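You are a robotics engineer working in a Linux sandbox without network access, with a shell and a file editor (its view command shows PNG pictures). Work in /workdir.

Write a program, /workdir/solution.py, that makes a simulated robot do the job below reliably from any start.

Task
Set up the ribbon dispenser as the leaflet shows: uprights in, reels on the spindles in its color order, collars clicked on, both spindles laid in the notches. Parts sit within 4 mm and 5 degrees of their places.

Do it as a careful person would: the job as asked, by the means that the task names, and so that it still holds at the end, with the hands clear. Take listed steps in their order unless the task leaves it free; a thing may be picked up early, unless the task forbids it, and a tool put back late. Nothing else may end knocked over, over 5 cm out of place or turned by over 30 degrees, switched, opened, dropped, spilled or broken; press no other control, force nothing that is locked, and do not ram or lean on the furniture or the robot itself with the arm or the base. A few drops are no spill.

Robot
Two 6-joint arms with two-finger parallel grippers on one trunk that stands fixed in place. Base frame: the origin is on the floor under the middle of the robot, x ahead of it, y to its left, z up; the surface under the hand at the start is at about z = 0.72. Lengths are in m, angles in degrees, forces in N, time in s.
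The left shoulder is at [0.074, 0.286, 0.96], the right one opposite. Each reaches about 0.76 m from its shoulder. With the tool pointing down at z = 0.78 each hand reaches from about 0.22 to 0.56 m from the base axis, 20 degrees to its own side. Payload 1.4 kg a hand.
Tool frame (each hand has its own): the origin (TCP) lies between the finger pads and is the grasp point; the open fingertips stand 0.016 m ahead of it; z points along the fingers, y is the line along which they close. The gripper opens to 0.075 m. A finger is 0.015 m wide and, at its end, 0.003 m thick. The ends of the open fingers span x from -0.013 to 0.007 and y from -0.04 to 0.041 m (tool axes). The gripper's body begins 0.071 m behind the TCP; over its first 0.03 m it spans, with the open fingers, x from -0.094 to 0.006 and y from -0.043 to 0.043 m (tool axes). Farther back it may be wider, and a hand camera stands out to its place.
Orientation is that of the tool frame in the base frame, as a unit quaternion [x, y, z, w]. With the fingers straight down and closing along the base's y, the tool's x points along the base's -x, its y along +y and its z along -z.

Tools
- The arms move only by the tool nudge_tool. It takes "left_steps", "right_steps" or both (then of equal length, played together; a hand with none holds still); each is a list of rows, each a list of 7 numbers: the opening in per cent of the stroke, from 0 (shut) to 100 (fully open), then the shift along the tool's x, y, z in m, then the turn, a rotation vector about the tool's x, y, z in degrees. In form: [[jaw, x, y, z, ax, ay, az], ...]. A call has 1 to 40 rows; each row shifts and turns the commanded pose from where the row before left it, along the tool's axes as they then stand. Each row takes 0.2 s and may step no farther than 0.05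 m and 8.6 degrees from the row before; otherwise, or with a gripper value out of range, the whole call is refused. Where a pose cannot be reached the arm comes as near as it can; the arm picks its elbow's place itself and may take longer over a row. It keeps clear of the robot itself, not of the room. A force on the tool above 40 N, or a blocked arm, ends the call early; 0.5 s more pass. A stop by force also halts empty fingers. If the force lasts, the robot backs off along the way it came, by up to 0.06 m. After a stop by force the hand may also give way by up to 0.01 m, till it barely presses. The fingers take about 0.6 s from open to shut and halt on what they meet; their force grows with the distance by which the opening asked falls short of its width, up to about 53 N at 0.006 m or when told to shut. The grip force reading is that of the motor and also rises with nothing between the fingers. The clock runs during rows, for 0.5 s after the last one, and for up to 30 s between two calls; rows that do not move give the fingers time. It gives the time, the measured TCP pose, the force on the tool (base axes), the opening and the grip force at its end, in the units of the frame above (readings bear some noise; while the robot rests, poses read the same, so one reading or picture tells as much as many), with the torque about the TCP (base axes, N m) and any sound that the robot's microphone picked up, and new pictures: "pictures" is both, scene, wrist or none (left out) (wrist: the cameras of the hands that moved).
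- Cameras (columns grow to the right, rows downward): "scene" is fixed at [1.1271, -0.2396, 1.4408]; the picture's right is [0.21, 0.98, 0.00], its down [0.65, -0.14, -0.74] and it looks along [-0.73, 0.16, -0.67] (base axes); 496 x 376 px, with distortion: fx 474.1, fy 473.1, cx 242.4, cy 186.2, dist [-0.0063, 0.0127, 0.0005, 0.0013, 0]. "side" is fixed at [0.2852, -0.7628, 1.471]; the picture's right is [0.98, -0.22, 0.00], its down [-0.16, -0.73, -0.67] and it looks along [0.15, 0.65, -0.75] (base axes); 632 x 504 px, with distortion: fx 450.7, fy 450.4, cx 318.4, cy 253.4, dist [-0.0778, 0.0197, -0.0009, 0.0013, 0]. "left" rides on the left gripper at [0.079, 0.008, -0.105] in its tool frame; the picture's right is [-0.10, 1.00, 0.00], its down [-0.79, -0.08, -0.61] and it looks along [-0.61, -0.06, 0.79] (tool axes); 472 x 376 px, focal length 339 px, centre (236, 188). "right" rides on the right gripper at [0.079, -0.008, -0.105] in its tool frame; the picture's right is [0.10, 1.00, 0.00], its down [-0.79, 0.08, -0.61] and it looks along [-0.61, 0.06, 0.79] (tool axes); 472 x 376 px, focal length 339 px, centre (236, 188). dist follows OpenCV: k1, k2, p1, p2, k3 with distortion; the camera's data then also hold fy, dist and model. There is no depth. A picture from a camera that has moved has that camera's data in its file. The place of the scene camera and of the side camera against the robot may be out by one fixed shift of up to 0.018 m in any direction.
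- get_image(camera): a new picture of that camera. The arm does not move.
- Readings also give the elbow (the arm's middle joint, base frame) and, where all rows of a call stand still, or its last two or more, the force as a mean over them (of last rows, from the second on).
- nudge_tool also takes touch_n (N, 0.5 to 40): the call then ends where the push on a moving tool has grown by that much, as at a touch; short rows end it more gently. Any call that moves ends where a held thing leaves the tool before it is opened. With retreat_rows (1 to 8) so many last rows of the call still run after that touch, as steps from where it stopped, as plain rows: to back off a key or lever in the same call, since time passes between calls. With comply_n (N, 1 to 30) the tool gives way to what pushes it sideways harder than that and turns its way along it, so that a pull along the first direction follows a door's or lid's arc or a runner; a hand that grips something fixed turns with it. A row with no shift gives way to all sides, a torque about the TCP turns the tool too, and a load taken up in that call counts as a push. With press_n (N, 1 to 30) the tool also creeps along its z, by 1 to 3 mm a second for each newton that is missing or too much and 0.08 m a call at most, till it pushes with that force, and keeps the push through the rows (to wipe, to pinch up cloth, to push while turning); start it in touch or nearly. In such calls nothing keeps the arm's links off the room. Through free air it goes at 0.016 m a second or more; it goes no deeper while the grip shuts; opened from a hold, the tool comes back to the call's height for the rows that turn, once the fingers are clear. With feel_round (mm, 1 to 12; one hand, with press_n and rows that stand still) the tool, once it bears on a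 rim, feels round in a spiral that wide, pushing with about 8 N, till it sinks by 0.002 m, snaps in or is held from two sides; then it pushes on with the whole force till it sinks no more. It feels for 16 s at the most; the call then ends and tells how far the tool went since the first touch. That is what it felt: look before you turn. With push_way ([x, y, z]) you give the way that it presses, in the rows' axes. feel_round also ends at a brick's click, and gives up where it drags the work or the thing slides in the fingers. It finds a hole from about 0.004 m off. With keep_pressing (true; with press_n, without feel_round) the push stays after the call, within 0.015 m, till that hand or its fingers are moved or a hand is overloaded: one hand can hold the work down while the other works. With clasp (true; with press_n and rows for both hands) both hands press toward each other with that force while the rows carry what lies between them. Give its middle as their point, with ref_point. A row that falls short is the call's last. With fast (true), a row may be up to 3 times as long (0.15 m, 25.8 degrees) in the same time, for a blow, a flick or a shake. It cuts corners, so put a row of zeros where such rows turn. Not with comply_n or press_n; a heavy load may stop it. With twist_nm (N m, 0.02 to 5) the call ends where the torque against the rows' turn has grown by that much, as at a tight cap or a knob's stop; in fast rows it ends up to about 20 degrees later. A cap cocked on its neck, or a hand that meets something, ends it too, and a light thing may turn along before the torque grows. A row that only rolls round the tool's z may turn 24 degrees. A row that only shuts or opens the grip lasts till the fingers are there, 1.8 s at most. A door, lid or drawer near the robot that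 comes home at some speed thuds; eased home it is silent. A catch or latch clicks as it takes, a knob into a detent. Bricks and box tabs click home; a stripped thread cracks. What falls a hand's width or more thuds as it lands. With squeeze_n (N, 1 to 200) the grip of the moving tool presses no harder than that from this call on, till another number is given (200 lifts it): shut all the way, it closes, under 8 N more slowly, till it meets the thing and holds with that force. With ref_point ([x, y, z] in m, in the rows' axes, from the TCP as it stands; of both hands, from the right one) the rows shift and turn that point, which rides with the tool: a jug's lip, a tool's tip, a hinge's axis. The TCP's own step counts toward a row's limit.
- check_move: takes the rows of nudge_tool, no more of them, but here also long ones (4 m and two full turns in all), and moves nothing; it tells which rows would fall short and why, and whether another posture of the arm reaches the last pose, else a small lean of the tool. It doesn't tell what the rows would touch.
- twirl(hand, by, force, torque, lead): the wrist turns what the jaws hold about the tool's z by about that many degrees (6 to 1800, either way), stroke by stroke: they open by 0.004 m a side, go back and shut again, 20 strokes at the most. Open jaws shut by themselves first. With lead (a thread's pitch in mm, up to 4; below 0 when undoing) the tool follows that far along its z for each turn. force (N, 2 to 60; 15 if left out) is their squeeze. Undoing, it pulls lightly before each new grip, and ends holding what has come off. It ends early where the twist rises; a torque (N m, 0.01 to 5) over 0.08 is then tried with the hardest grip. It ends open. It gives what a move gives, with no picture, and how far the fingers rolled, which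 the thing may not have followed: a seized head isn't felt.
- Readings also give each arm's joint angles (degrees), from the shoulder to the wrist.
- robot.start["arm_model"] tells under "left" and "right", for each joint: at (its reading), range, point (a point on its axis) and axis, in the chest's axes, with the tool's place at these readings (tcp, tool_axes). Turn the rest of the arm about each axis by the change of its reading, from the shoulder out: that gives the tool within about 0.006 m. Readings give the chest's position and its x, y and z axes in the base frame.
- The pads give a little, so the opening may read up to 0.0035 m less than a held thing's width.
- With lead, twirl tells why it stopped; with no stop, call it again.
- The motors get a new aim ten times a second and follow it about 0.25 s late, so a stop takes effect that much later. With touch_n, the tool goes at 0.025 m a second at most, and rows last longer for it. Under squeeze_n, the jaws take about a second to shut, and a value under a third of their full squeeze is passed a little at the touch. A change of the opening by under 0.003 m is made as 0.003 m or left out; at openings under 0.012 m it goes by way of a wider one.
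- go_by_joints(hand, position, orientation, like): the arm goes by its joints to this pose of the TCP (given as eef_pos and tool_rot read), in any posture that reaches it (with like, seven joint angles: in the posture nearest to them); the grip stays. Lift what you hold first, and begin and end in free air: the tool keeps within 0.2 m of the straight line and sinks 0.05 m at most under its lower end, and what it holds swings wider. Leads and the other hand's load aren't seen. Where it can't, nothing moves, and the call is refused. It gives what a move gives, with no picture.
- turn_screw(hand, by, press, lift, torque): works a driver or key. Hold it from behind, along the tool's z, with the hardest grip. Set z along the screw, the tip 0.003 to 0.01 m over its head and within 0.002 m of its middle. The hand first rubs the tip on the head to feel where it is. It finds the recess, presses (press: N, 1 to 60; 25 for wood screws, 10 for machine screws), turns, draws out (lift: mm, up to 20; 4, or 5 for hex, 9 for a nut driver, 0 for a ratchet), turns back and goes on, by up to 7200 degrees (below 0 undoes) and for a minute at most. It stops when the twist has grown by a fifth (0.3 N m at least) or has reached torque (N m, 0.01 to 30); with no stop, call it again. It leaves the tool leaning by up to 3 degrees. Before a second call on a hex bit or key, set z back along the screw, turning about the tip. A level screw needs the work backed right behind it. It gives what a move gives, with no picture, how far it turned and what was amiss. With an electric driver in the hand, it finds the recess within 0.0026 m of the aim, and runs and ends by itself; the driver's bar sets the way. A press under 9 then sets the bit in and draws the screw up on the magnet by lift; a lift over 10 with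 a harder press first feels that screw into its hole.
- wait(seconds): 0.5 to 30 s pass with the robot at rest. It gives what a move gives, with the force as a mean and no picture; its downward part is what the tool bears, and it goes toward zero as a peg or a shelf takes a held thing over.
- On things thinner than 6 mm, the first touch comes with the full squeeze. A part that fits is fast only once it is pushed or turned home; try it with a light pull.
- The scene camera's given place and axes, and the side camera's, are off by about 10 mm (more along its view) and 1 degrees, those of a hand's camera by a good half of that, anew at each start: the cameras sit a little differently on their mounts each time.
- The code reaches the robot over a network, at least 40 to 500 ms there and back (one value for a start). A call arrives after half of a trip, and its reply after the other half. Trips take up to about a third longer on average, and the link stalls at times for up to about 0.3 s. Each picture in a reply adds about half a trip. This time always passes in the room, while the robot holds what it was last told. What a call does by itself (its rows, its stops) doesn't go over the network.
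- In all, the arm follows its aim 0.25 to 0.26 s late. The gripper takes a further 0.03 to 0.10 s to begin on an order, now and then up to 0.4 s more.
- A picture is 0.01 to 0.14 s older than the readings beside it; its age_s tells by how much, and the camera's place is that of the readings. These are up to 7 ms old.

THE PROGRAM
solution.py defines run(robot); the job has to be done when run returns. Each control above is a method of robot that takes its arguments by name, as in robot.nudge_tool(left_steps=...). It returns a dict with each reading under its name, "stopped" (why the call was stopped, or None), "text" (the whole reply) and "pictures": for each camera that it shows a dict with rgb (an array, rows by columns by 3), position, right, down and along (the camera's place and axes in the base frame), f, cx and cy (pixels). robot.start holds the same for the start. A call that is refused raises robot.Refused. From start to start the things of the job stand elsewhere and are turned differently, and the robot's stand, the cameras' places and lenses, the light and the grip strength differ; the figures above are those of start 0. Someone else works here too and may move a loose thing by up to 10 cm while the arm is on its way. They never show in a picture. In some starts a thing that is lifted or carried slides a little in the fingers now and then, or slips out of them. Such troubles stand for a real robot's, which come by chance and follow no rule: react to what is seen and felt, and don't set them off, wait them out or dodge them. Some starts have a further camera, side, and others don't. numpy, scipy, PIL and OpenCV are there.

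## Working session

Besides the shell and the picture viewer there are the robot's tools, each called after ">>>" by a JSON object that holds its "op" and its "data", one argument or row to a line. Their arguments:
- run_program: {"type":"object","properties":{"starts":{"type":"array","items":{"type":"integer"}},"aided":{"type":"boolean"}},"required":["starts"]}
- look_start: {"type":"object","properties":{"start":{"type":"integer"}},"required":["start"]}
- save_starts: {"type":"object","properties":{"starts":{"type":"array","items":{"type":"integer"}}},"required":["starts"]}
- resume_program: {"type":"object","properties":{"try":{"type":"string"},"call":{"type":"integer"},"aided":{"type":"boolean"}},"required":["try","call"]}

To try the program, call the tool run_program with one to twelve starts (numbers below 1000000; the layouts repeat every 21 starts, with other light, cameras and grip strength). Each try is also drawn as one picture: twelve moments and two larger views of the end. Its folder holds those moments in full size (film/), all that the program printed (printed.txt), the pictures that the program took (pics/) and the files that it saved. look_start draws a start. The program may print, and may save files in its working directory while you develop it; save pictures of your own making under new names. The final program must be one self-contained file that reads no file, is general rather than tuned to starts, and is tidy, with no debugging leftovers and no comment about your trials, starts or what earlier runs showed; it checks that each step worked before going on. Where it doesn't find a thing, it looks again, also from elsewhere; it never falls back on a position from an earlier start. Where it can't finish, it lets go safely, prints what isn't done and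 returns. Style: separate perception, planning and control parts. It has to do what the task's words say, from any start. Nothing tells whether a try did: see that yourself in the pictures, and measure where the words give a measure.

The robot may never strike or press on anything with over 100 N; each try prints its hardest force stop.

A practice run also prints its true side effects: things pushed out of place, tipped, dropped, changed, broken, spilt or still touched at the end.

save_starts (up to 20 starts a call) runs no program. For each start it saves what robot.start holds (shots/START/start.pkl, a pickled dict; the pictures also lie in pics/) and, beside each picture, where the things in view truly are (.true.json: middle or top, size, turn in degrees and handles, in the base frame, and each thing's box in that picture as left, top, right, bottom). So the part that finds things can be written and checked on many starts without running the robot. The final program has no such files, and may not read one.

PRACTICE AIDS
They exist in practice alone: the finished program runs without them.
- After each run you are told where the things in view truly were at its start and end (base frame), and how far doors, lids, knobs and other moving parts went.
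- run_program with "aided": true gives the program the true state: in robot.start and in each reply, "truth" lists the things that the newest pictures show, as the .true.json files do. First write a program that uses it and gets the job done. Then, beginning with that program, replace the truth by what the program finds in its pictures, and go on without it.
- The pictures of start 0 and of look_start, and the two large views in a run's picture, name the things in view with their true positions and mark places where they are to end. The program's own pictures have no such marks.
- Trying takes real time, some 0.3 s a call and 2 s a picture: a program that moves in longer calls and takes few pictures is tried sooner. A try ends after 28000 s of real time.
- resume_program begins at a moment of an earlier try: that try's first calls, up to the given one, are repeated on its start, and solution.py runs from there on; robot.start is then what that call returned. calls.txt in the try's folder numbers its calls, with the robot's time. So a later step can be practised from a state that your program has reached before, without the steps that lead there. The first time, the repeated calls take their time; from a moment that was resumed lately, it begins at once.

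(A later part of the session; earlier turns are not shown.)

```bash
cd /workdir && cat src/f_plan.py
```

```text
# ======================================================================================================================
# Planning
# ======================================================================================================================

TRAVEL_ROOM, TRUNK_ROOM = 0.02, 6 * MM
GRASP_GAP = 8.5 * MM
GOOD_ENOUGH = -0.6
PARKED = np.array([-25, -12, 88, 72, 90, 0]) * DEG
# Postures from which the two hand cameras together see all of the table that the arms reach.
SURVEY = np.array([[-45, -20, 115, 80, 50, 70], [-10, 5, 85, 80, 70, 90], [30, 25, 60, 75, 50, 100],
                   [65, 5, 80, 80, 130, -35], [40, 35, 50, 50, 120, -100], [40, -35, 130, 65, 135, -100],
                   [-20, -10, 95, 70, 95, -100]]) * DEG
SEARCH_POINTS = np.array([[x, y, TABLE] for y in np.linspace(-0.5, 0.5, 6) for x in (0.28, 0.48, 0.68)])
# About how far the hand moves for a radian of each joint.
JOINT_LEVERS = np.array([0.4, 0.4, 0.35, 0.22, 0.17, 0.09])


class Clearance:
    """Tells how much room an arm has in given postures. The other arm stands where it is, and also takes the tool poses
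    `ahead`; alone, the arm holds nothing and the other one is parked."""

    def __init__(self, world, arm, opening, ignored=(), alone=False, ahead=()):
        self.model, self.room, self.zero_errors = arm.model, world.room, arm.zero_errors()
        balls = arm.model.balls(opening)
        on_tool, fingers = balls[:, 0] == 6, (balls[:, 0] == 6) & (balls[:, 3] > -0.03)
        balls[:, 4] += np.where(on_tool, np.where(fingers, 0, 2 * MM), 8 * MM)
        held = [thing for thing in world.things if thing.rests_on(arm)]
        for thing in () if alone else held:
            skin = transform(inverse(arm.pose()) @ thing.pose(), thing.shape.skin[::1 + len(held) // 4])
            balls = np.r_[balls, np.c_[np.full(len(skin), 6), skin, np.full(len(skin), 2 * MM)]]
        self.balls = balls
        self.own_pairs = ((balls[:, 0] == 6) & ((balls[:, 4] > 0.02) | (np.arange(len(balls)) % 12 == 0)),
                          (balls[:, 0] <= 1) | ((balls[:, 0] == 2) & (balls[:, 3] < 0.7 * FOREARM)))
        self.table_bonus = np.where(np.pad(fingers, (0, len(balls) - len(fingers))), 4 * MM, 0)
        self.bodies = [(thing.middle(), thing.shape.radius, thing.solids()) for thing in world.things
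                       if thing not in held and thing not in ignored]
        other = world.other(arm)
        other_balls = other.model.balls(other.stance.opening)
        other_balls = np.r_[other_balls[other_balls[:, 4] > 0.02], other_balls[other_balls[:, 4] <= 0.02][::3]]
        postures = [PARKED if alone else other.stance.posture] + [other.reading_for(tool) for tool in ahead]
        self.other = (np.concatenate([place_balls(other.true_frames(posture, 0.0)[0], other_balls) for posture in postures]),
                      np.tile(other_balls[:, 4] + 0.012, len(postures)))

    def __call__(self, postures):
        parts = [self.measure(postures[first:first + 200]) for first in range(0, len(postures), 200)]
        return np.concatenate(parts + [np.zeros(0)])

    def measure(self, postures):
        centres, radii = place_balls(self.model.frames(postures), self.balls), self.balls[:, 4]
        distances = np.minimum(self.room.distance(centres), centres[..., 2] - TABLE + self.table_bonus)
        # The robot keeps its arms off its trunk by what their motors read, not by where they truly are.
        as_read = place_balls(self.model.frames(postures - self.zero_errors), self.balls)
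        distances = np.minimum(distances, trunk_distance(as_read) - TRUNK_ROOM)
        reach = radii + TRAVEL_ROOM + 5 * MM
        for middle, radius, solids in self.bodies:
            near = cdist(centres.reshape(-1, 3), [middle]).reshape(distances.shape) < radius + reach
            distances[near] = np.minimum(distances[near], distance_from(solids, centres[near]))
        other, other_radii = self.other
        near = np.all((centres > other.min(axis=0) - 0.13) & (centres < other.max(axis=0) + 0.13), axis=-1)
        distances[near] = np.minimum(distances[near], (cdist(centres[near], other) - other_radii).min(axis=1))
        tool, links = self.own_pairs
        own = norm(centres[:, tool][:, :, None] - centres[:, links][:, None]).min(axis=(1, 2)) - 0.06
        return np.minimum(np.minimum((distances - radii)[:, self.balls[:, 0] >= 2].min(axis=1), own), TRAVEL_ROOM + 5 * MM)


class Goal:
    """Where a part is to go: a pose on a parent or in the room.

    The part's point `lead` meets the parent when it is `entry` above its place, where it has to be within `tolerance`;
    swaying to and fro by `sway`, it has found its way in when it has sunk by `started`. It is then pressed home with
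    `force`, or is left to `slide` that far down to its seat, where it keeps the given `play`. To let go, the fingers open
    by `gap` a side. The grasp is best if pitched by `pitch`.
    """

    def __init__(self, parent, local, entry=0.01, lead=0 * Z, tolerance=0.8 * MM, started=4.5 * MM, force=0,
                 gap=GRASP_GAP, slide=0.0, play=spread(0.2, 0.2), pitch=None, sway=0 * Z):
        self.parent, self.local, self.entry, self.lead, self.tolerance = parent, local, entry, lead, tolerance
        self.started, self.force, self.gap, self.play, self.pitch = started, force, gap, play, pitch
        self.seat, self.sway = local @ shift(-slide * Z), sway

    def pose(self):
        return self.parent.pose() @ self.local if self.parent else self.local

    def height_of(self, thing):
        return transform(thing.pose(), self.lead)[2] - transform(self.pose(), self.lead)[2]

    def holds(self, thing):
        """Whether a part has been seen to sit in this goal."""
        middle = shift(thing.shape.middle)
        offset = twist_between(self.seat @ middle, thing.local @ middle)
        return (thing.known() and thing.confirmed and thing.parent is self.parent
                and np.all(np.abs(offset[:5]) < (spread(2, 2.5) + 1.5 * self.play)[:5]))

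    def liking(self, grasps):
        pitches = np.arctan2(grasps[:, 0, 2], -grasps[:, 2, 2])[:, None]
        return 0.0 if self.pitch is None else -((pitches - self.pitch) / (60 * DEG)) ** 2


def slot_goal(base, end):
    local = shift([end * SLOT_OFFSET, 0, BASE_HEIGHT - TENON_HEIGHT]) @ turn(Z, np.pi / 2)
    return Goal(base, local, TENON_HEIGHT, force=12, play=spread([0.4, 0.3, 0.4], [0.6, 0.3, 0.3]), pitch=0.0)


def stand_goal(stand):
    return Goal(stand, IN_STAND, STUB_LENGTH, tolerance=1.2 * MM, started=6.5 * MM, force=3, play=spread(0.3, 0.15))


def rod_goal(spindle, level):
    """A reel's place on a standing spindle, over so many others. The hand takes it down till it has not far to fall."""
    seat = ROD_START + level * REEL_HEIGHT
    lowest = np.clip(SPINDLE_LENGTH - 0.07, seat + 3 * MM, seat + 0.062)
    return Goal(spindle, shift(lowest * Z), SPINDLE_LENGTH - lowest, tolerance=2 * MM, started=6.5 * MM,
                slide=lowest - seat, play=spread([1.7, 1.7, 0.7], 0.3), pitch=35 * DEG)


def collar_goal(spindle):
    return Goal(spindle, shift(ROD_END * Z), SPINDLE_LENGTH - ROD_END, tolerance=1 * MM, started=6 * MM,
                force=4, play=spread([0.3, 0.3, 1.0], 0.5), pitch=15 * DEG)


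def notch_goal(base, row):
    """A spindle's place in the notches on one side (row) of the base's long axis, with its head toward the base's -x."""
    middle = (STUB_LENGTH + ROD_END + COLLAR_HEIGHT) / 2 - 1.3 * MM
    floor = BASE_HEIGHT - TENON_HEIGHT + UPRIGHT_HEIGHT - NOTCH_DEPTH
    local = shift([0, row * NOTCH_OFFSET, floor + PIN_RADIUS]) @ turn(Y, np.pi / 2) @ shift(-middle * Z)
    return Goal(base, local, 0.033, middle * Z, started=0.027, force=4, play=spread([1.2, 1.2, 1.5], 0.4),
                gap=4 * MM, sway=5 * MM * Z)


def free_seats(world, thing):
    """The goals that a part of this kind could sit in, and that no other part has taken."""
    base, kind = world.all("base")[0], thing.shape.kind
    standing = [spindle for spindle in world.all("spindle") if spindle.parent in world.all("stand")]
    if is_full(thing):
        goals = [notch_goal(base, row) for row in (1, -1)] + [stand_goal(stand) for stand in world.all("stand")]
    else:
        goals = {"upright": [slot_goal(base, end) for end in (1, -1)],
                 "spindle": [stand_goal(stand) for stand in world.all("stand")],
                 "reel": [rod_goal(spindle, len(world.on(spindle))) for spindle in standing],
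                 "collar": [collar_goal(spindle) for spindle in standing]}.get(kind, [])
    return [goal for goal in goals if goal.parent.known()
            and all(norm(other.local[:3, 3] - goal.seat[:3, 3]) > 0.015 for other in world.on(goal.parent))]


def way_out(tools, distance):
    """Tool poses drawn back from a grasp: along the fingers and upward."""
    return shift(unit(0.6 * Z - tools[..., :3, 2]) * distance) @ tools


def leeway(arm, postures):
    """The leeway of true postures, and of those that the motors read in them."""
    as_read = arm.model.solve(shift(-arm.errors[:3]) @ arm.model.tool(postures)) - arm.zero_errors()
    return np.minimum(arm.model.leeway(postures), arm.model.leeway(as_read))


def rate(arm, clearance, stations, strict):
    """How well an arm can take each tool pose of stations[0] and those that go with it; minus infinity if not at all.
    Unless strict, the margins may be used up."""
    least_spare, least_room = (0.0, 1.5 * MM) if strict else (-3.5 * DEG, -2 * MM)
    postures = np.array([arm.model.solve(tools) for tools in stations])
    spare = leeway(arm, postures).min(axis=0)
    room = np.where(spare > least_spare, 1.0, -1.0)
    for station in postures:
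        left = room > least_room
        room[left] = np.minimum(room[left], clearance(station[left]))
    twisted = np.sum(((np.nan_to_num(postures[0][..., 4:]) - [np.pi / 2, 0]) / [70 * DEG, 150 * DEG]) ** 2, axis=-1)
    score = -(1 - np.minimum(spare / (18 * DEG), 1)) ** 2 - 2 * (1 - np.minimum(room / (6 * MM), 1)) ** 2 - 0.3 * twisted
    return np.where(room > least_room, score, -np.inf)


def rate_grasps(world, arm, thing, goal, grip, grasps=None, strict=True):
    """Scores of holding a part at a goal, to take it from there or to put it there, by grasp and symmetry."""
    tools = goal.pose() @ thing.shape.symmetries @ (grip.grasps if grasps is None else grasps)[:, None]
    load = [other for other in world.things if other.rests_on(thing)]
    clearance = Clearance(world, arm, grip.opening(goal.gap), load, alone=True)
    stations = [tools, way_out(tools, 0.03), way_out(tools, 0.06), shift((goal.entry + 0.02) * Z) @ tools]
    return rate(arm, clearance, stations, strict and grip.drawback < LAST_RESORT) - grip.drawback / 2


def rate_holds(world, thing, goal=None):
    """The scores of all grasps of a part at a goal, or where it is, by arm and grip."""
    goal = goal or Goal(None, thing.pose(), entry=0.02)
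    return {(arm, grip): rate_grasps(world, arm, thing, goal, grip) for arm in world.arms for grip in thing.grips}


def best_of(holds):
    return max(scores.max() for scores in holds.values())


class Move:
    """One carry of a part: by which arm, in which grip and grasp, turned by which symmetry, and to which goal."""

    def __init__(self, thing=None, goal=None, arm=None, grip=None, scores=np.full((1, 1), -np.inf)):
        self.thing, self.goal, self.arm, self.grip, self.score = thing, goal, arm, grip, scores.max()
        if self:
            grasp, symmetry = np.unravel_index(scores.argmax(), scores.shape)
            self.grasp, self.symmetry = grip.grasps[grasp], thing.shape.symmetries[symmetry]

    def __bool__(self):
        return bool(np.isfinite(self.score))

    def __gt__(self, other):
        return self.score > other.score

    def tool(self):
        """The tool's pose as it takes hold."""
        return self.thing.pose() @ self.symmetry @ self.grasp


def best_carry(world, thing, holds, goal):
    """The best carry between a goal and the place whose holds have been rated."""
    best = Move()
    for (arm, grip), scores in holds.items():
        usable, ends = scores.max(axis=1) > best.score, np.full((len(scores), 1), -np.inf)
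        if usable.any():
            ends[usable, 0] = rate_grasps(world, arm, thing, goal, grip, grip.grasps[usable]).max(axis=1)
            best = max(best, Move(thing, goal, arm, grip, scores + ends))
    return best


def plan_carry(world, thing, goal, failures):
    """The next carry that brings a part toward a goal: straight there, or to a stopover where it is grasped anew.
    After failures, the choice is varied."""
    dice = np.random.default_rng(failures)
    starts = {key: scores - dice.random((len(scores), 1)) * 0.3 * max(failures - 1, 0)
              for key, scores in rate_holds(world, thing).items()}

    def liked(holds):
        return {(arm, grip): scores + goal.liking(grip.grasps) for (arm, grip), scores in holds.items()}

    best = best_carry(world, thing, liked(starts), goal)
    if best.score > GOOD_ENOUGH or best_of(starts) == -np.inf:
        return best
    ends = liked(rate_holds(world, thing, goal))
    for stopover in stopovers(world, thing):
        if best.score >= best_of(starts) + best_of(ends) + GOOD_ENOUGH - 0.15:
            break
        first = best_carry(world, thing, starts, stopover)
        if first.score + GOOD_ENOUGH > best.score:
            first.score += best_carry(world, thing, ends, stopover).score + GOOD_ENOUGH
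            best = max(best, first)
    return best


def plan_fetch(world, thing):
    """A carry of a part to a free place where it is easy to reach."""
    starts, best = rate_holds(world, thing), Move()
    for place in free_places(world, thing):
        if best.score >= best_of(starts) + GOOD_ENOUGH:
            break
        if norm(place.pose()[:2, 3] - thing.pose()[:2, 3]) > 0.1:
            best = max(best, best_carry(world, thing, starts, place))
    return best


def plan_drag(world, disc):
    """A straight slide over the table that brings a reel or a collar to where it can be grasped."""
    hook, room, best = hook_grip(disc.shape), table_room(world, disc), Move()
    starts = {arm: rate_grasps(world, arm, disc, Goal(None, disc.pose()), hook) for arm in world.arms}
    for way in SPINS[:, :3, 0]:
        for distance in np.arange(0.015, 0.16, 0.015):
            goal = Goal(None, shift(distance * way) @ disc.pose(), entry=0.02)
            if least_room(room, transform(goal.pose(), disc.shape.skin)) < 5 * MM or -12 * distance < best.score:
                break
            gain = best_of(rate_holds(world, disc, goal)) - 12 * distance
            for arm, scores in starts.items():
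                if scores.max() + gain > best.score:
                    best = max(best, Move(disc, goal, arm, hook, scores + rate_grasps(world, arm, disc, goal, hook) + gain))
    return best


def plan_push(world, collar, failures):
    """The way to set a hand's fingertips on a collar that sits on its spindle, as steeply as can be. After failures,
    the choice is varied."""
    grip, goal, dice = push_grip(), Goal(None, collar.pose(), entry=0.0, pitch=15 * DEG), np.random.default_rng(failures)
    move = max(Move(collar, goal, arm, grip, rate_grasps(world, arm, collar, goal, grip, strict=False)
                    + 6 * goal.liking(grip.grasps) - dice.random(len(collar.shape.symmetries)) * 0.1 * failures)
               for arm in world.arms)
    if not move:
        raise Failure("a collar cannot be reached to push it home")
    return move


def plan_move(world, thing, goal, failures):
    """The next move that brings a part toward a goal, or (None) within easy reach. A part that cannot be grasped is
    dragged nearer, or else a loose part in front of it is taken away."""
    move = plan_carry(world, thing, goal, failures) if goal else plan_fetch(world, thing)
    if not move and thing.shape.kind in ("reel", "collar") and thing.parent is None:
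        move = plan_drag(world, thing)
    shoulder = min((arm.model.root for arm in world.arms), key=lambda root: norm(root - thing.middle()))
    front = thing.middle() + 0.06 * unit((shoulder - thing.middle()) * [1, 1, 0])
    for other in sorted(world.things, key=lambda other: norm(other.middle() - front)):
        if move.score < -LAST_RESORT and other is not thing and lies_loose(other) and norm(other.middle() - front) < 0.14:
            move = max(move, plan_fetch(world, other))
    if not move:
        raise Failure(f"the {thing.name} cannot be brought to its place")
    return move


def hard_to_reach(world):
    """The loose parts that no hand could grasp well once the uprights stand in the base, the nearest first."""
    future = copy.deepcopy(world)
    for upright, end in zip(future.all("upright"), (1, -1)):
        goal = slot_goal(future.all("base")[0], end)
        upright.place(goal.seat, goal.play, goal.parent)
    return sorted((thing for thing, later in zip(world.kit, future.kit)
                   if lies_loose(thing) and best_of(rate_holds(future, later)) < 2 * GOOD_ENOUGH),
                  key=lambda thing: thing.middle()[0])


def table_room(world, ignored):
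    """For each cell of the table, how far it is from the nearest part and from where the table is not bare."""
    cells = world.room.floor
    room = ndimage.distance_transform_edt(world.room.bare) * Room.CELL
    for thing in world.things:
        if not thing.rests_on(ignored):
            room = np.minimum(room, distance_from(thing.solids(), cells + (thing.middle()[2] - TABLE) * Z))
    return room


def least_room(room, points):
    return ndimage.map_coordinates(room, (points - Room.CORNER)[:, :2].T / Room.CELL, order=1).min()


def free_places(world, thing):
    """Free places on the table where a part can be set down, those that both arms reach well first."""
    cells, room = world.room.floor, table_room(world, thing)
    reaches = np.array([norm(cells[..., :2] - arm.model.root[:2]) for arm in world.arms])
    merit = 3 * np.minimum(room, thing.shape.radius + 0.02) - np.abs(reaches - 0.4).max(axis=0)
    merit[(room < thing.grips[0].width / 2 + 0.012) | (world.room.work_area == 0)] = -np.inf
    skin = np.concatenate([transform(inverse(thing.pose()) @ part.pose(), part.shape.skin)
                           for part in world.things if part.rests_on(thing)])
    for _ in range(14):
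        point = cells[np.unravel_index(merit.argmax(), merit.shape)]
        if not np.isfinite(merit.max()):
            return
        merit[norm(cells - point) < 0.05] = -np.inf
        for yaw in degrees_from(0, 330, 30) if thing.shape in (SPINDLE, UPRIGHT) else [0.0]:
            for pose in table_poses(thing, point, yaw):
                if least_room(room, transform(pose, skin)) > 0.01:
                    yield Goal(None, pose)


def stopovers(world, thing):
    """Where a part can be put down for a while, the better places first. A seat needs a hold that is well known."""
    seats = free_seats(world, thing) if thing.shape in (SPINDLE, UPRIGHT) and not thing.doubted() else []
    places = free_places(world, thing)
    return itertools.chain(seats, places) if thing.shape is UPRIGHT else itertools.chain(places, seats)


class Router:
    """Finds postures by which an arm gets from one end to the other and keeps some room. Near an end that has less, it
    keeps a share of what that end has."""

    def __init__(self, clearance, ends, room, share):
        self.clearance, self.ends, self.room = clearance, ends, room
        self.end_room = np.minimum(clearance(ends) - 1.5 * MM, share * clearance(ends))

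    def advance(self, first, second):
        """How far the arm gets on the straight way between two postures."""
        line = np.linspace(first, second, int(norm((second - first) * JOINT_LEVERS) / 0.01) + 3)
        for index in range(1, len(line), 12):
            part = line[index:index + 12]
            away = cdist(part * JOINT_LEVERS, self.ends * JOINT_LEVERS)
            free = self.clearance(part) >= np.minimum((self.end_room + self.room * away / 0.13).min(axis=1), self.room)
            if not free.all():
                return line[max(index + free.argmin() - 2, 0)]
        return second

    def grow(self, tree, target):
        """Add a branch toward a posture to a tree, which is a list of ways from its root; returns that way. It starts at
        the nearest tip, unless only the highest one leads all the way."""
        nearest = min(tree, key=lambda way: norm((way[-1] - target) * JOINT_LEVERS))
        highest = tree[self.clearance.model.tool(np.array([way[-1] for way in tree]))[:, 2, 3].argmax()]
        tree.append(nearest + [self.advance(nearest[-1], target)])
        if tree[-1][-1] is not target and highest is not nearest and self.advance(highest[-1], target) is target:
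            tree.append(highest + [target])
        return tree[-1]

    def shorten(self, route):
        if len(route) < 3:
            return route
        straight = (index for index in range(len(route) - 1, 1, -1) if self.advance(route[0], route[index]) is route[index])
        return route[:1] + self.shorten(route[next(straight, 1):])

    def search(self, targets):
        """Grow a tree from each end toward the targets and toward the other tree, till they meet; None if they don't."""
        trees = [[[end]] for end in self.ends]
        for target in targets:
            for side in (0, 1):
                way = self.grow(trees[side], target)
                back = self.grow(trees[1 - side], way[-1])
                if back[-1] is way[-1]:
                    route = self.shorten(way + back[-2::-1])
                    route = [posture for a, b in zip(route, route[1:]) for posture in np.linspace(a, b, 5)]
                    return self.shorten(route[::-1])[::2 * side - 1]
        return None


def plan_route(world, arm, goal, opening):
    """Postures by which an arm gets from where it is to a goal posture, touching nothing."""
    model, clearance, dice = arm.model, Clearance(world, arm, opening), np.random.default_rng(0)
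    start, rough = model.solve(arm.pose()), arm.stance.posture + arm.zero_errors()
    ends = np.array([start if norm(start - rough) < 30 * DEG else rough, goal])
    tools = model.tool(ends)
    raised = ([model.solve(shift(height * Z) @ tools) for height in (0.04, 0.09, 0.15, 0.22, 0.3)]
              + [model.solve(way_out(tools, distance)) for distance in (0.04, 0.1)]
              + [ends - np.array([0, angle, 0, 0, 0, 0]) for angle in degrees_from(10, 40, 15)])
    scattered = ends[0] + dice.random((300, 6)) * (ends[1] - ends[0])
    scattered += np.linspace(5, 35, 300)[:, None] * DEG * dice.normal([0, -1, 0, 0, 0, 0], 1, (300, 6))
    targets = np.concatenate(raised + [scattered])
    frames = model.frames(targets)
    in_front = np.sum((frames[:, 4, :3, 3] - model.root) * frames[:, 0, :3, 0], axis=1) > 0.12
    targets = [goal, *targets[(leeway(arm, targets) > 0) & in_front & (frames[:, 6, 2, 3] < TABLE + 0.45)][:150]]
    for room, share, count in ((TRAVEL_ROOM, 1.0, 40), (0.013, 1.0, 80), (0.006, 0.5, 150)):
        route = Router(clearance, ends, room, share).search(targets[:count])
        if route:
            return route
    raise NoWay(f"the {arm.hand} arm finds no free way")


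def plan_look(world, arm, point, distance, elevation, across, subjects, ahead):
    """A tool pose from which a hand's camera sees a point from about this distance and elevation, and at right angles
    to the direction `across`, clear of the other hand's poses `ahead`; None if there is none."""
    dice, count = np.random.default_rng(0), 4000
    bearing = np.arctan2(*(point - arm.model.root)[[1, 0]])
    tools = (turn(Z, bearing) @ turn(Y, dice.uniform(95, 205, count) * DEG) @ turn(X, dice.uniform(-65, 65, count) * DEG)
             @ turn(Z, dice.uniform(-110, 110, count) * DEG))
    ranges = distance * np.exp(dice.uniform(-0.1, 0.9, count))
    sights = tools[:, :3, :3] @ arm.mount[:3, :3] @ unit(np.array([0, -0.27, 1]))
    eyes = point - sights * ranges[:, None]
    tools[:, :3, 3] = eyes - tools[:, :3, :3] @ arm.mount[:3, 3]
    postures = arm.model.solve(tools)
    costs = np.abs(np.log(ranges / distance)) + ((np.arcsin(-sights[:, 2]) - elevation) / (35 * DEG)) ** 2
    costs += 2 * (sights @ across) ** 2 + 0.3 * norm((postures - arm.stance.posture) * JOINT_LEVERS)
    order = np.argsort(costs)
    clearance = Clearance(world, arm, STROKE, ahead=ahead)
    (centres, radii), watched = Clearance(world, arm, STROKE).other, world.around(*subjects)
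    for index in order[leeway(arm, postures[order]) > 5 * DEG]:
        line = np.linspace(eyes[index], point - 0.06 * sights[index], 12)
        if (clearance(postures[[index]])[0] > TRAVEL_ROOM and (cdist(line, centres) > radii).all()
                and world.room.distance(line).min() > 0
                and not hidden(eyes[index], point[None], world.screens(eyes[index], point, 0.0, watched))[0]):
            return tools[index]
    return None
```

```bash
cd /workdir && sed -n '/^class Arm/,/^class View/p' src/c_estimate.py | head -150; grep -n "^class\|^def" src/c_estimate.py; cat tools/t56.py
```

```text
class Arm:
    """Where an arm truly is. Its errors: a twist for each link; sag, play and a passing drift for each joint."""

    SAG, PLAY, DRIFT = slice(42, 48), slice(48, 54), slice(54, 60)
    DRIFT_SIZE = np.array([0.06, 0.05, 0.07, 0.1, 0.1, 0.12]) * DEG

    def __init__(self, hand, start, estimate):
        self.hand, self.estimate = hand, estimate
        self.model = Kinematics(hand, start)
        self.stance = Stance(hand, start, 0.0)
        self.errors = np.r_[np.zeros(42), [0, 0.05, 0.05, 0.2, 0.2, 0.2], np.full(6, 0.12), np.zeros(6)] * DEG
        links = [spread(0.7 if joint else 4, 0.45 + np.abs(axis) * zero_error)
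                 for joint, (axis, zero_error) in enumerate(zip(self.model.axes, (0.7, 0.4, 0.4, 1.5, 2, 2)))]
        self.sigmas = np.concatenate(links + [spread(0.8, 0.5), np.array([0, 0.04, 0.05, 0.2, 0.3, 0.3]) * DEG,
                                              np.full(6, 0.06 * DEG), self.DRIFT_SIZE])
        self.span = estimate.enrol(self, self.sigmas)
        self.mount = inverse(self.stance.tool) @ given_pose(start["pictures"][hand])

    def correct(self, step):
        self.errors = self.errors + step

    def read(self, reply):
        stance = Stance(self.hand, reply, self.stance.slack)
        travel = stance.posture - self.stance.posture
        stance.slack = np.clip(stance.slack - travel[0] / (0.15 * DEG), -1, 1)
        self.stance = stance
        self.fade_drift(np.exp(-norm(travel) / (40 * DEG)))

    def fade_drift(self, kept):
        drift = np.arange(self.span.start, self.span.stop)[self.DRIFT]
        self.errors[self.DRIFT] *= kept
        self.estimate.cov[drift] *= kept
        self.estimate.cov[:, drift] *= kept
        self.estimate.cov[drift, drift] += (1 - kept ** 2) * self.DRIFT_SIZE ** 2

    def loads(self, posture, slack):
        """Each joint's torque, and the side to which its play hangs."""
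        torques = self.model.gravity(self.model.frames(posture))
        return torques, np.r_[slack, np.tanh(torques[1:] / [0.3, 0.3, 0.1, 0.08, 0.02])]

    def true_frames(self, posture, slack):
        torques, sides = self.loads(posture, slack)
        links = self.model.links @ np.array([from_twist(twist) for twist in self.errors[:42].reshape(7, 6)])
        bent = posture + self.errors[self.SAG] * torques + self.errors[self.PLAY] * sides + self.errors[self.DRIFT]
        return self.model.frames(bent, links), links

    def pose(self, stance=None):
        """The tool's true pose."""
        stance = stance or self.stance
        frames, _ = self.true_frames(stance.posture, stance.slack)
        return frames[6] @ inverse(self.model.tool(stance.posture)) @ stance.tool

    def jacobian(self, stance=None):
        stance = stance or self.stance
        frames, links = self.true_frames(stance.posture, stance.slack)
        seats = [adjoint(before @ link) for before, link in zip([np.eye(4), *frames[:6]], links)]
        joints = np.array([seat[:, 3:] @ axis for seat, axis in zip(seats, self.model.axes)]).T
        torques, sides = self.loads(stance.posture, stance.slack)
        return self.estimate.widen(self.span, np.hstack(seats + [joints * torques, joints * sides, joints]))

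    def zero_errors(self):
        """By about how much each joint stands beyond its reading."""
        return np.sum(self.errors[:36].reshape(6, 6)[:, 3:] * self.model.axes, axis=1)

    def reading_for(self, tool, slack=0.0):
        """The posture that the motors read when the tool truly has this pose, or comes as near to it as it can."""
        low, high = np.maximum(self.model.low, [-9, -9, 21 * DEG, -9, -9, -9]), self.model.high
        posture = np.clip(self.model.solve(tool, np.inf) - self.zero_errors(), low, high)
        weights = np.array([1, 1, 1, 0.1, 0.1, 0.1])
        for stride in (0.15, 0.15, 0.08, 0.04, 0.02):
            frames, _ = self.true_frames(posture, slack)
            joints = np.array([adjoint(inverse(frames[6]) @ frame)[:, 3:] @ axis * weights
                               for frame, axis in zip(frames, self.model.axes)]).T
            bounds = np.maximum(low - posture, -stride), np.minimum(high - posture, stride)
            posture = posture + lsq_linear(joints, twist_between(frames[6], tool) * weights, bounds, "bvls").x
        return posture


class Placed:
    """Something with an uncertain pose on its parent: a hand, another thing, or (None) the room."""

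    def __init__(self, estimate, pose, sigmas):
        self.estimate, self.parent, self.local = estimate, None, pose
        self.sigmas = sigmas
        self.span = estimate.enrol(self, sigmas)

    def correct(self, step):
        self.local = self.local @ from_twist(step)

    def place(self, local, sigmas, parent=None):
        self.parent, self.local, self.sigmas = parent, local, sigmas
        self.estimate.forget(self.span, sigmas)

    def loosen(self, cov):
        self.estimate.cov[self.span, self.span] += cov

    def pose(self):
        return self.parent.pose() @ self.local if self.parent else self.local

    def jacobian(self):
        own = self.estimate.widen(self.span, adjoint(self.pose()))
        return own + self.parent.jacobian() if self.parent else own

    def rests_on(self, other):
        return self is other or self.parent is other or (isinstance(self.parent, Placed) and self.parent.rests_on(other))


class Thing(Placed):
    """A part of the kit. It is lost while its place is not known; misses counts the views in a row that should have
    shown it and did not; it is confirmed once a view has shown it where it was last put."""

    def __init__(self, estimate, name, shape):
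        super().__init__(estimate, np.eye(4), spread(1, 1))
        self.name, self.tone, self.shape, self.grips, self.grip = name, name.split()[0], shape, shape.grips, None
        self.lost, self.misses, self.confirmed, self.last_seen = True, 0, False, None

    def place(self, local, sigmas, parent=None):
        super().place(local, sigmas, parent)
        self.lost, self.misses, self.confirmed = False, 0, False

    def lose(self):
        self.place(self.pose(), self.sigmas)
        self.lost, self.last_seen = True, self.middle()

    def doubted(self):
        return self.misses >= 2

    def known(self):
        return not self.lost and (not isinstance(self.parent, Thing) or self.parent.known())

    def middle(self):
        return transform(self.pose(), self.shape.middle)

    def solids(self):
        return self.shape.solids @ inverse(self.pose())


# ======================================================================================================================
# Perception: pictures, and fitting a shape's edges to them
# ======================================================================================================================

# Brightness and two colour differences, from red, green and blue.
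OPPONENTS = np.array([[0.33, 0.8, -0.45], [0.34, 0.0, 0.9], [0.33, -0.8, -0.45]], np.float32)


def given_pose(picture):
    pose = shift(picture["position"])
    pose[:3, :3] = Rotation.from_matrix(np.c_[picture["right"], picture["down"], picture["along"]]).as_matrix()
    return pose

5:class Estimate:
39:class Stance:
51:class Arm:
129:class Placed:
158:class Thing(Placed):
196:def given_pose(picture):
202:def sample(image, pixels, method=cv2.INTER_LINEAR, border=cv2.BORDER_REPLICATE):
207:class View:
284:def hidden(eye, points, solids):
296:class EdgeFit:
398:def stripe_pairs():
409:def ribbon_pairs(level):
419:def trace_spindle(sights, pose, cov):
448:class Fingers:
464:def find_mount(arm, views):
from grab import *
import glob
G=module();globals().update({k:v for k,v in G.items() if k not in('print','__name__')})
def err(t,pose):
    c=[x for x in G['SPY'].truth if x['name'].endswith('spindle')];m=transform(pose,SPINDLE.middle)
    if not c:return '?'
    x=min(c,key=lambda x:norm(x['centre']-m));return '%2.0f/%2.0f'%(norm(m-x['centre'])*1e3,abs(x['tilt']-angle_between(pose[:3,2],Z)/DEG))
for p in sorted(glob.glob('/tmp/g/rb/*.pkl')):
    w,v,s=restore(G,p)
    if (s.parent is v.camera)!=(sys.argv[1]=='own') or s.parent not in w.arms:continue
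    o=[p[12:-4],'%.2f'%abs(unit(s.middle()-v.pose()[:3,3])@s.pose()[:3,2]),err(s,s.pose()),'%.2f'%(w.trace([v],s,0.2*w.slacks(s)[0])[1] or 0)]
    L=s.local
    for d in (np.eye(4),shift(0.026*X),shift(0.01*Z),turn(Y,14*DEG)):
        s.local=d@L;cov=slack_about(s,s.parent.pose(),[5,1.5,5],[1,8,1])+np.diag(spread([0,0,25],0)**2)
        u=w.trace([v],s,0.2*w.slacks(s)[0])[1];P,sh=w.trace([v],s,cov);o.append('| %.2f %.2f %s'%(u or 0,sh or 0,err(s,P)))
    print(*o)
```

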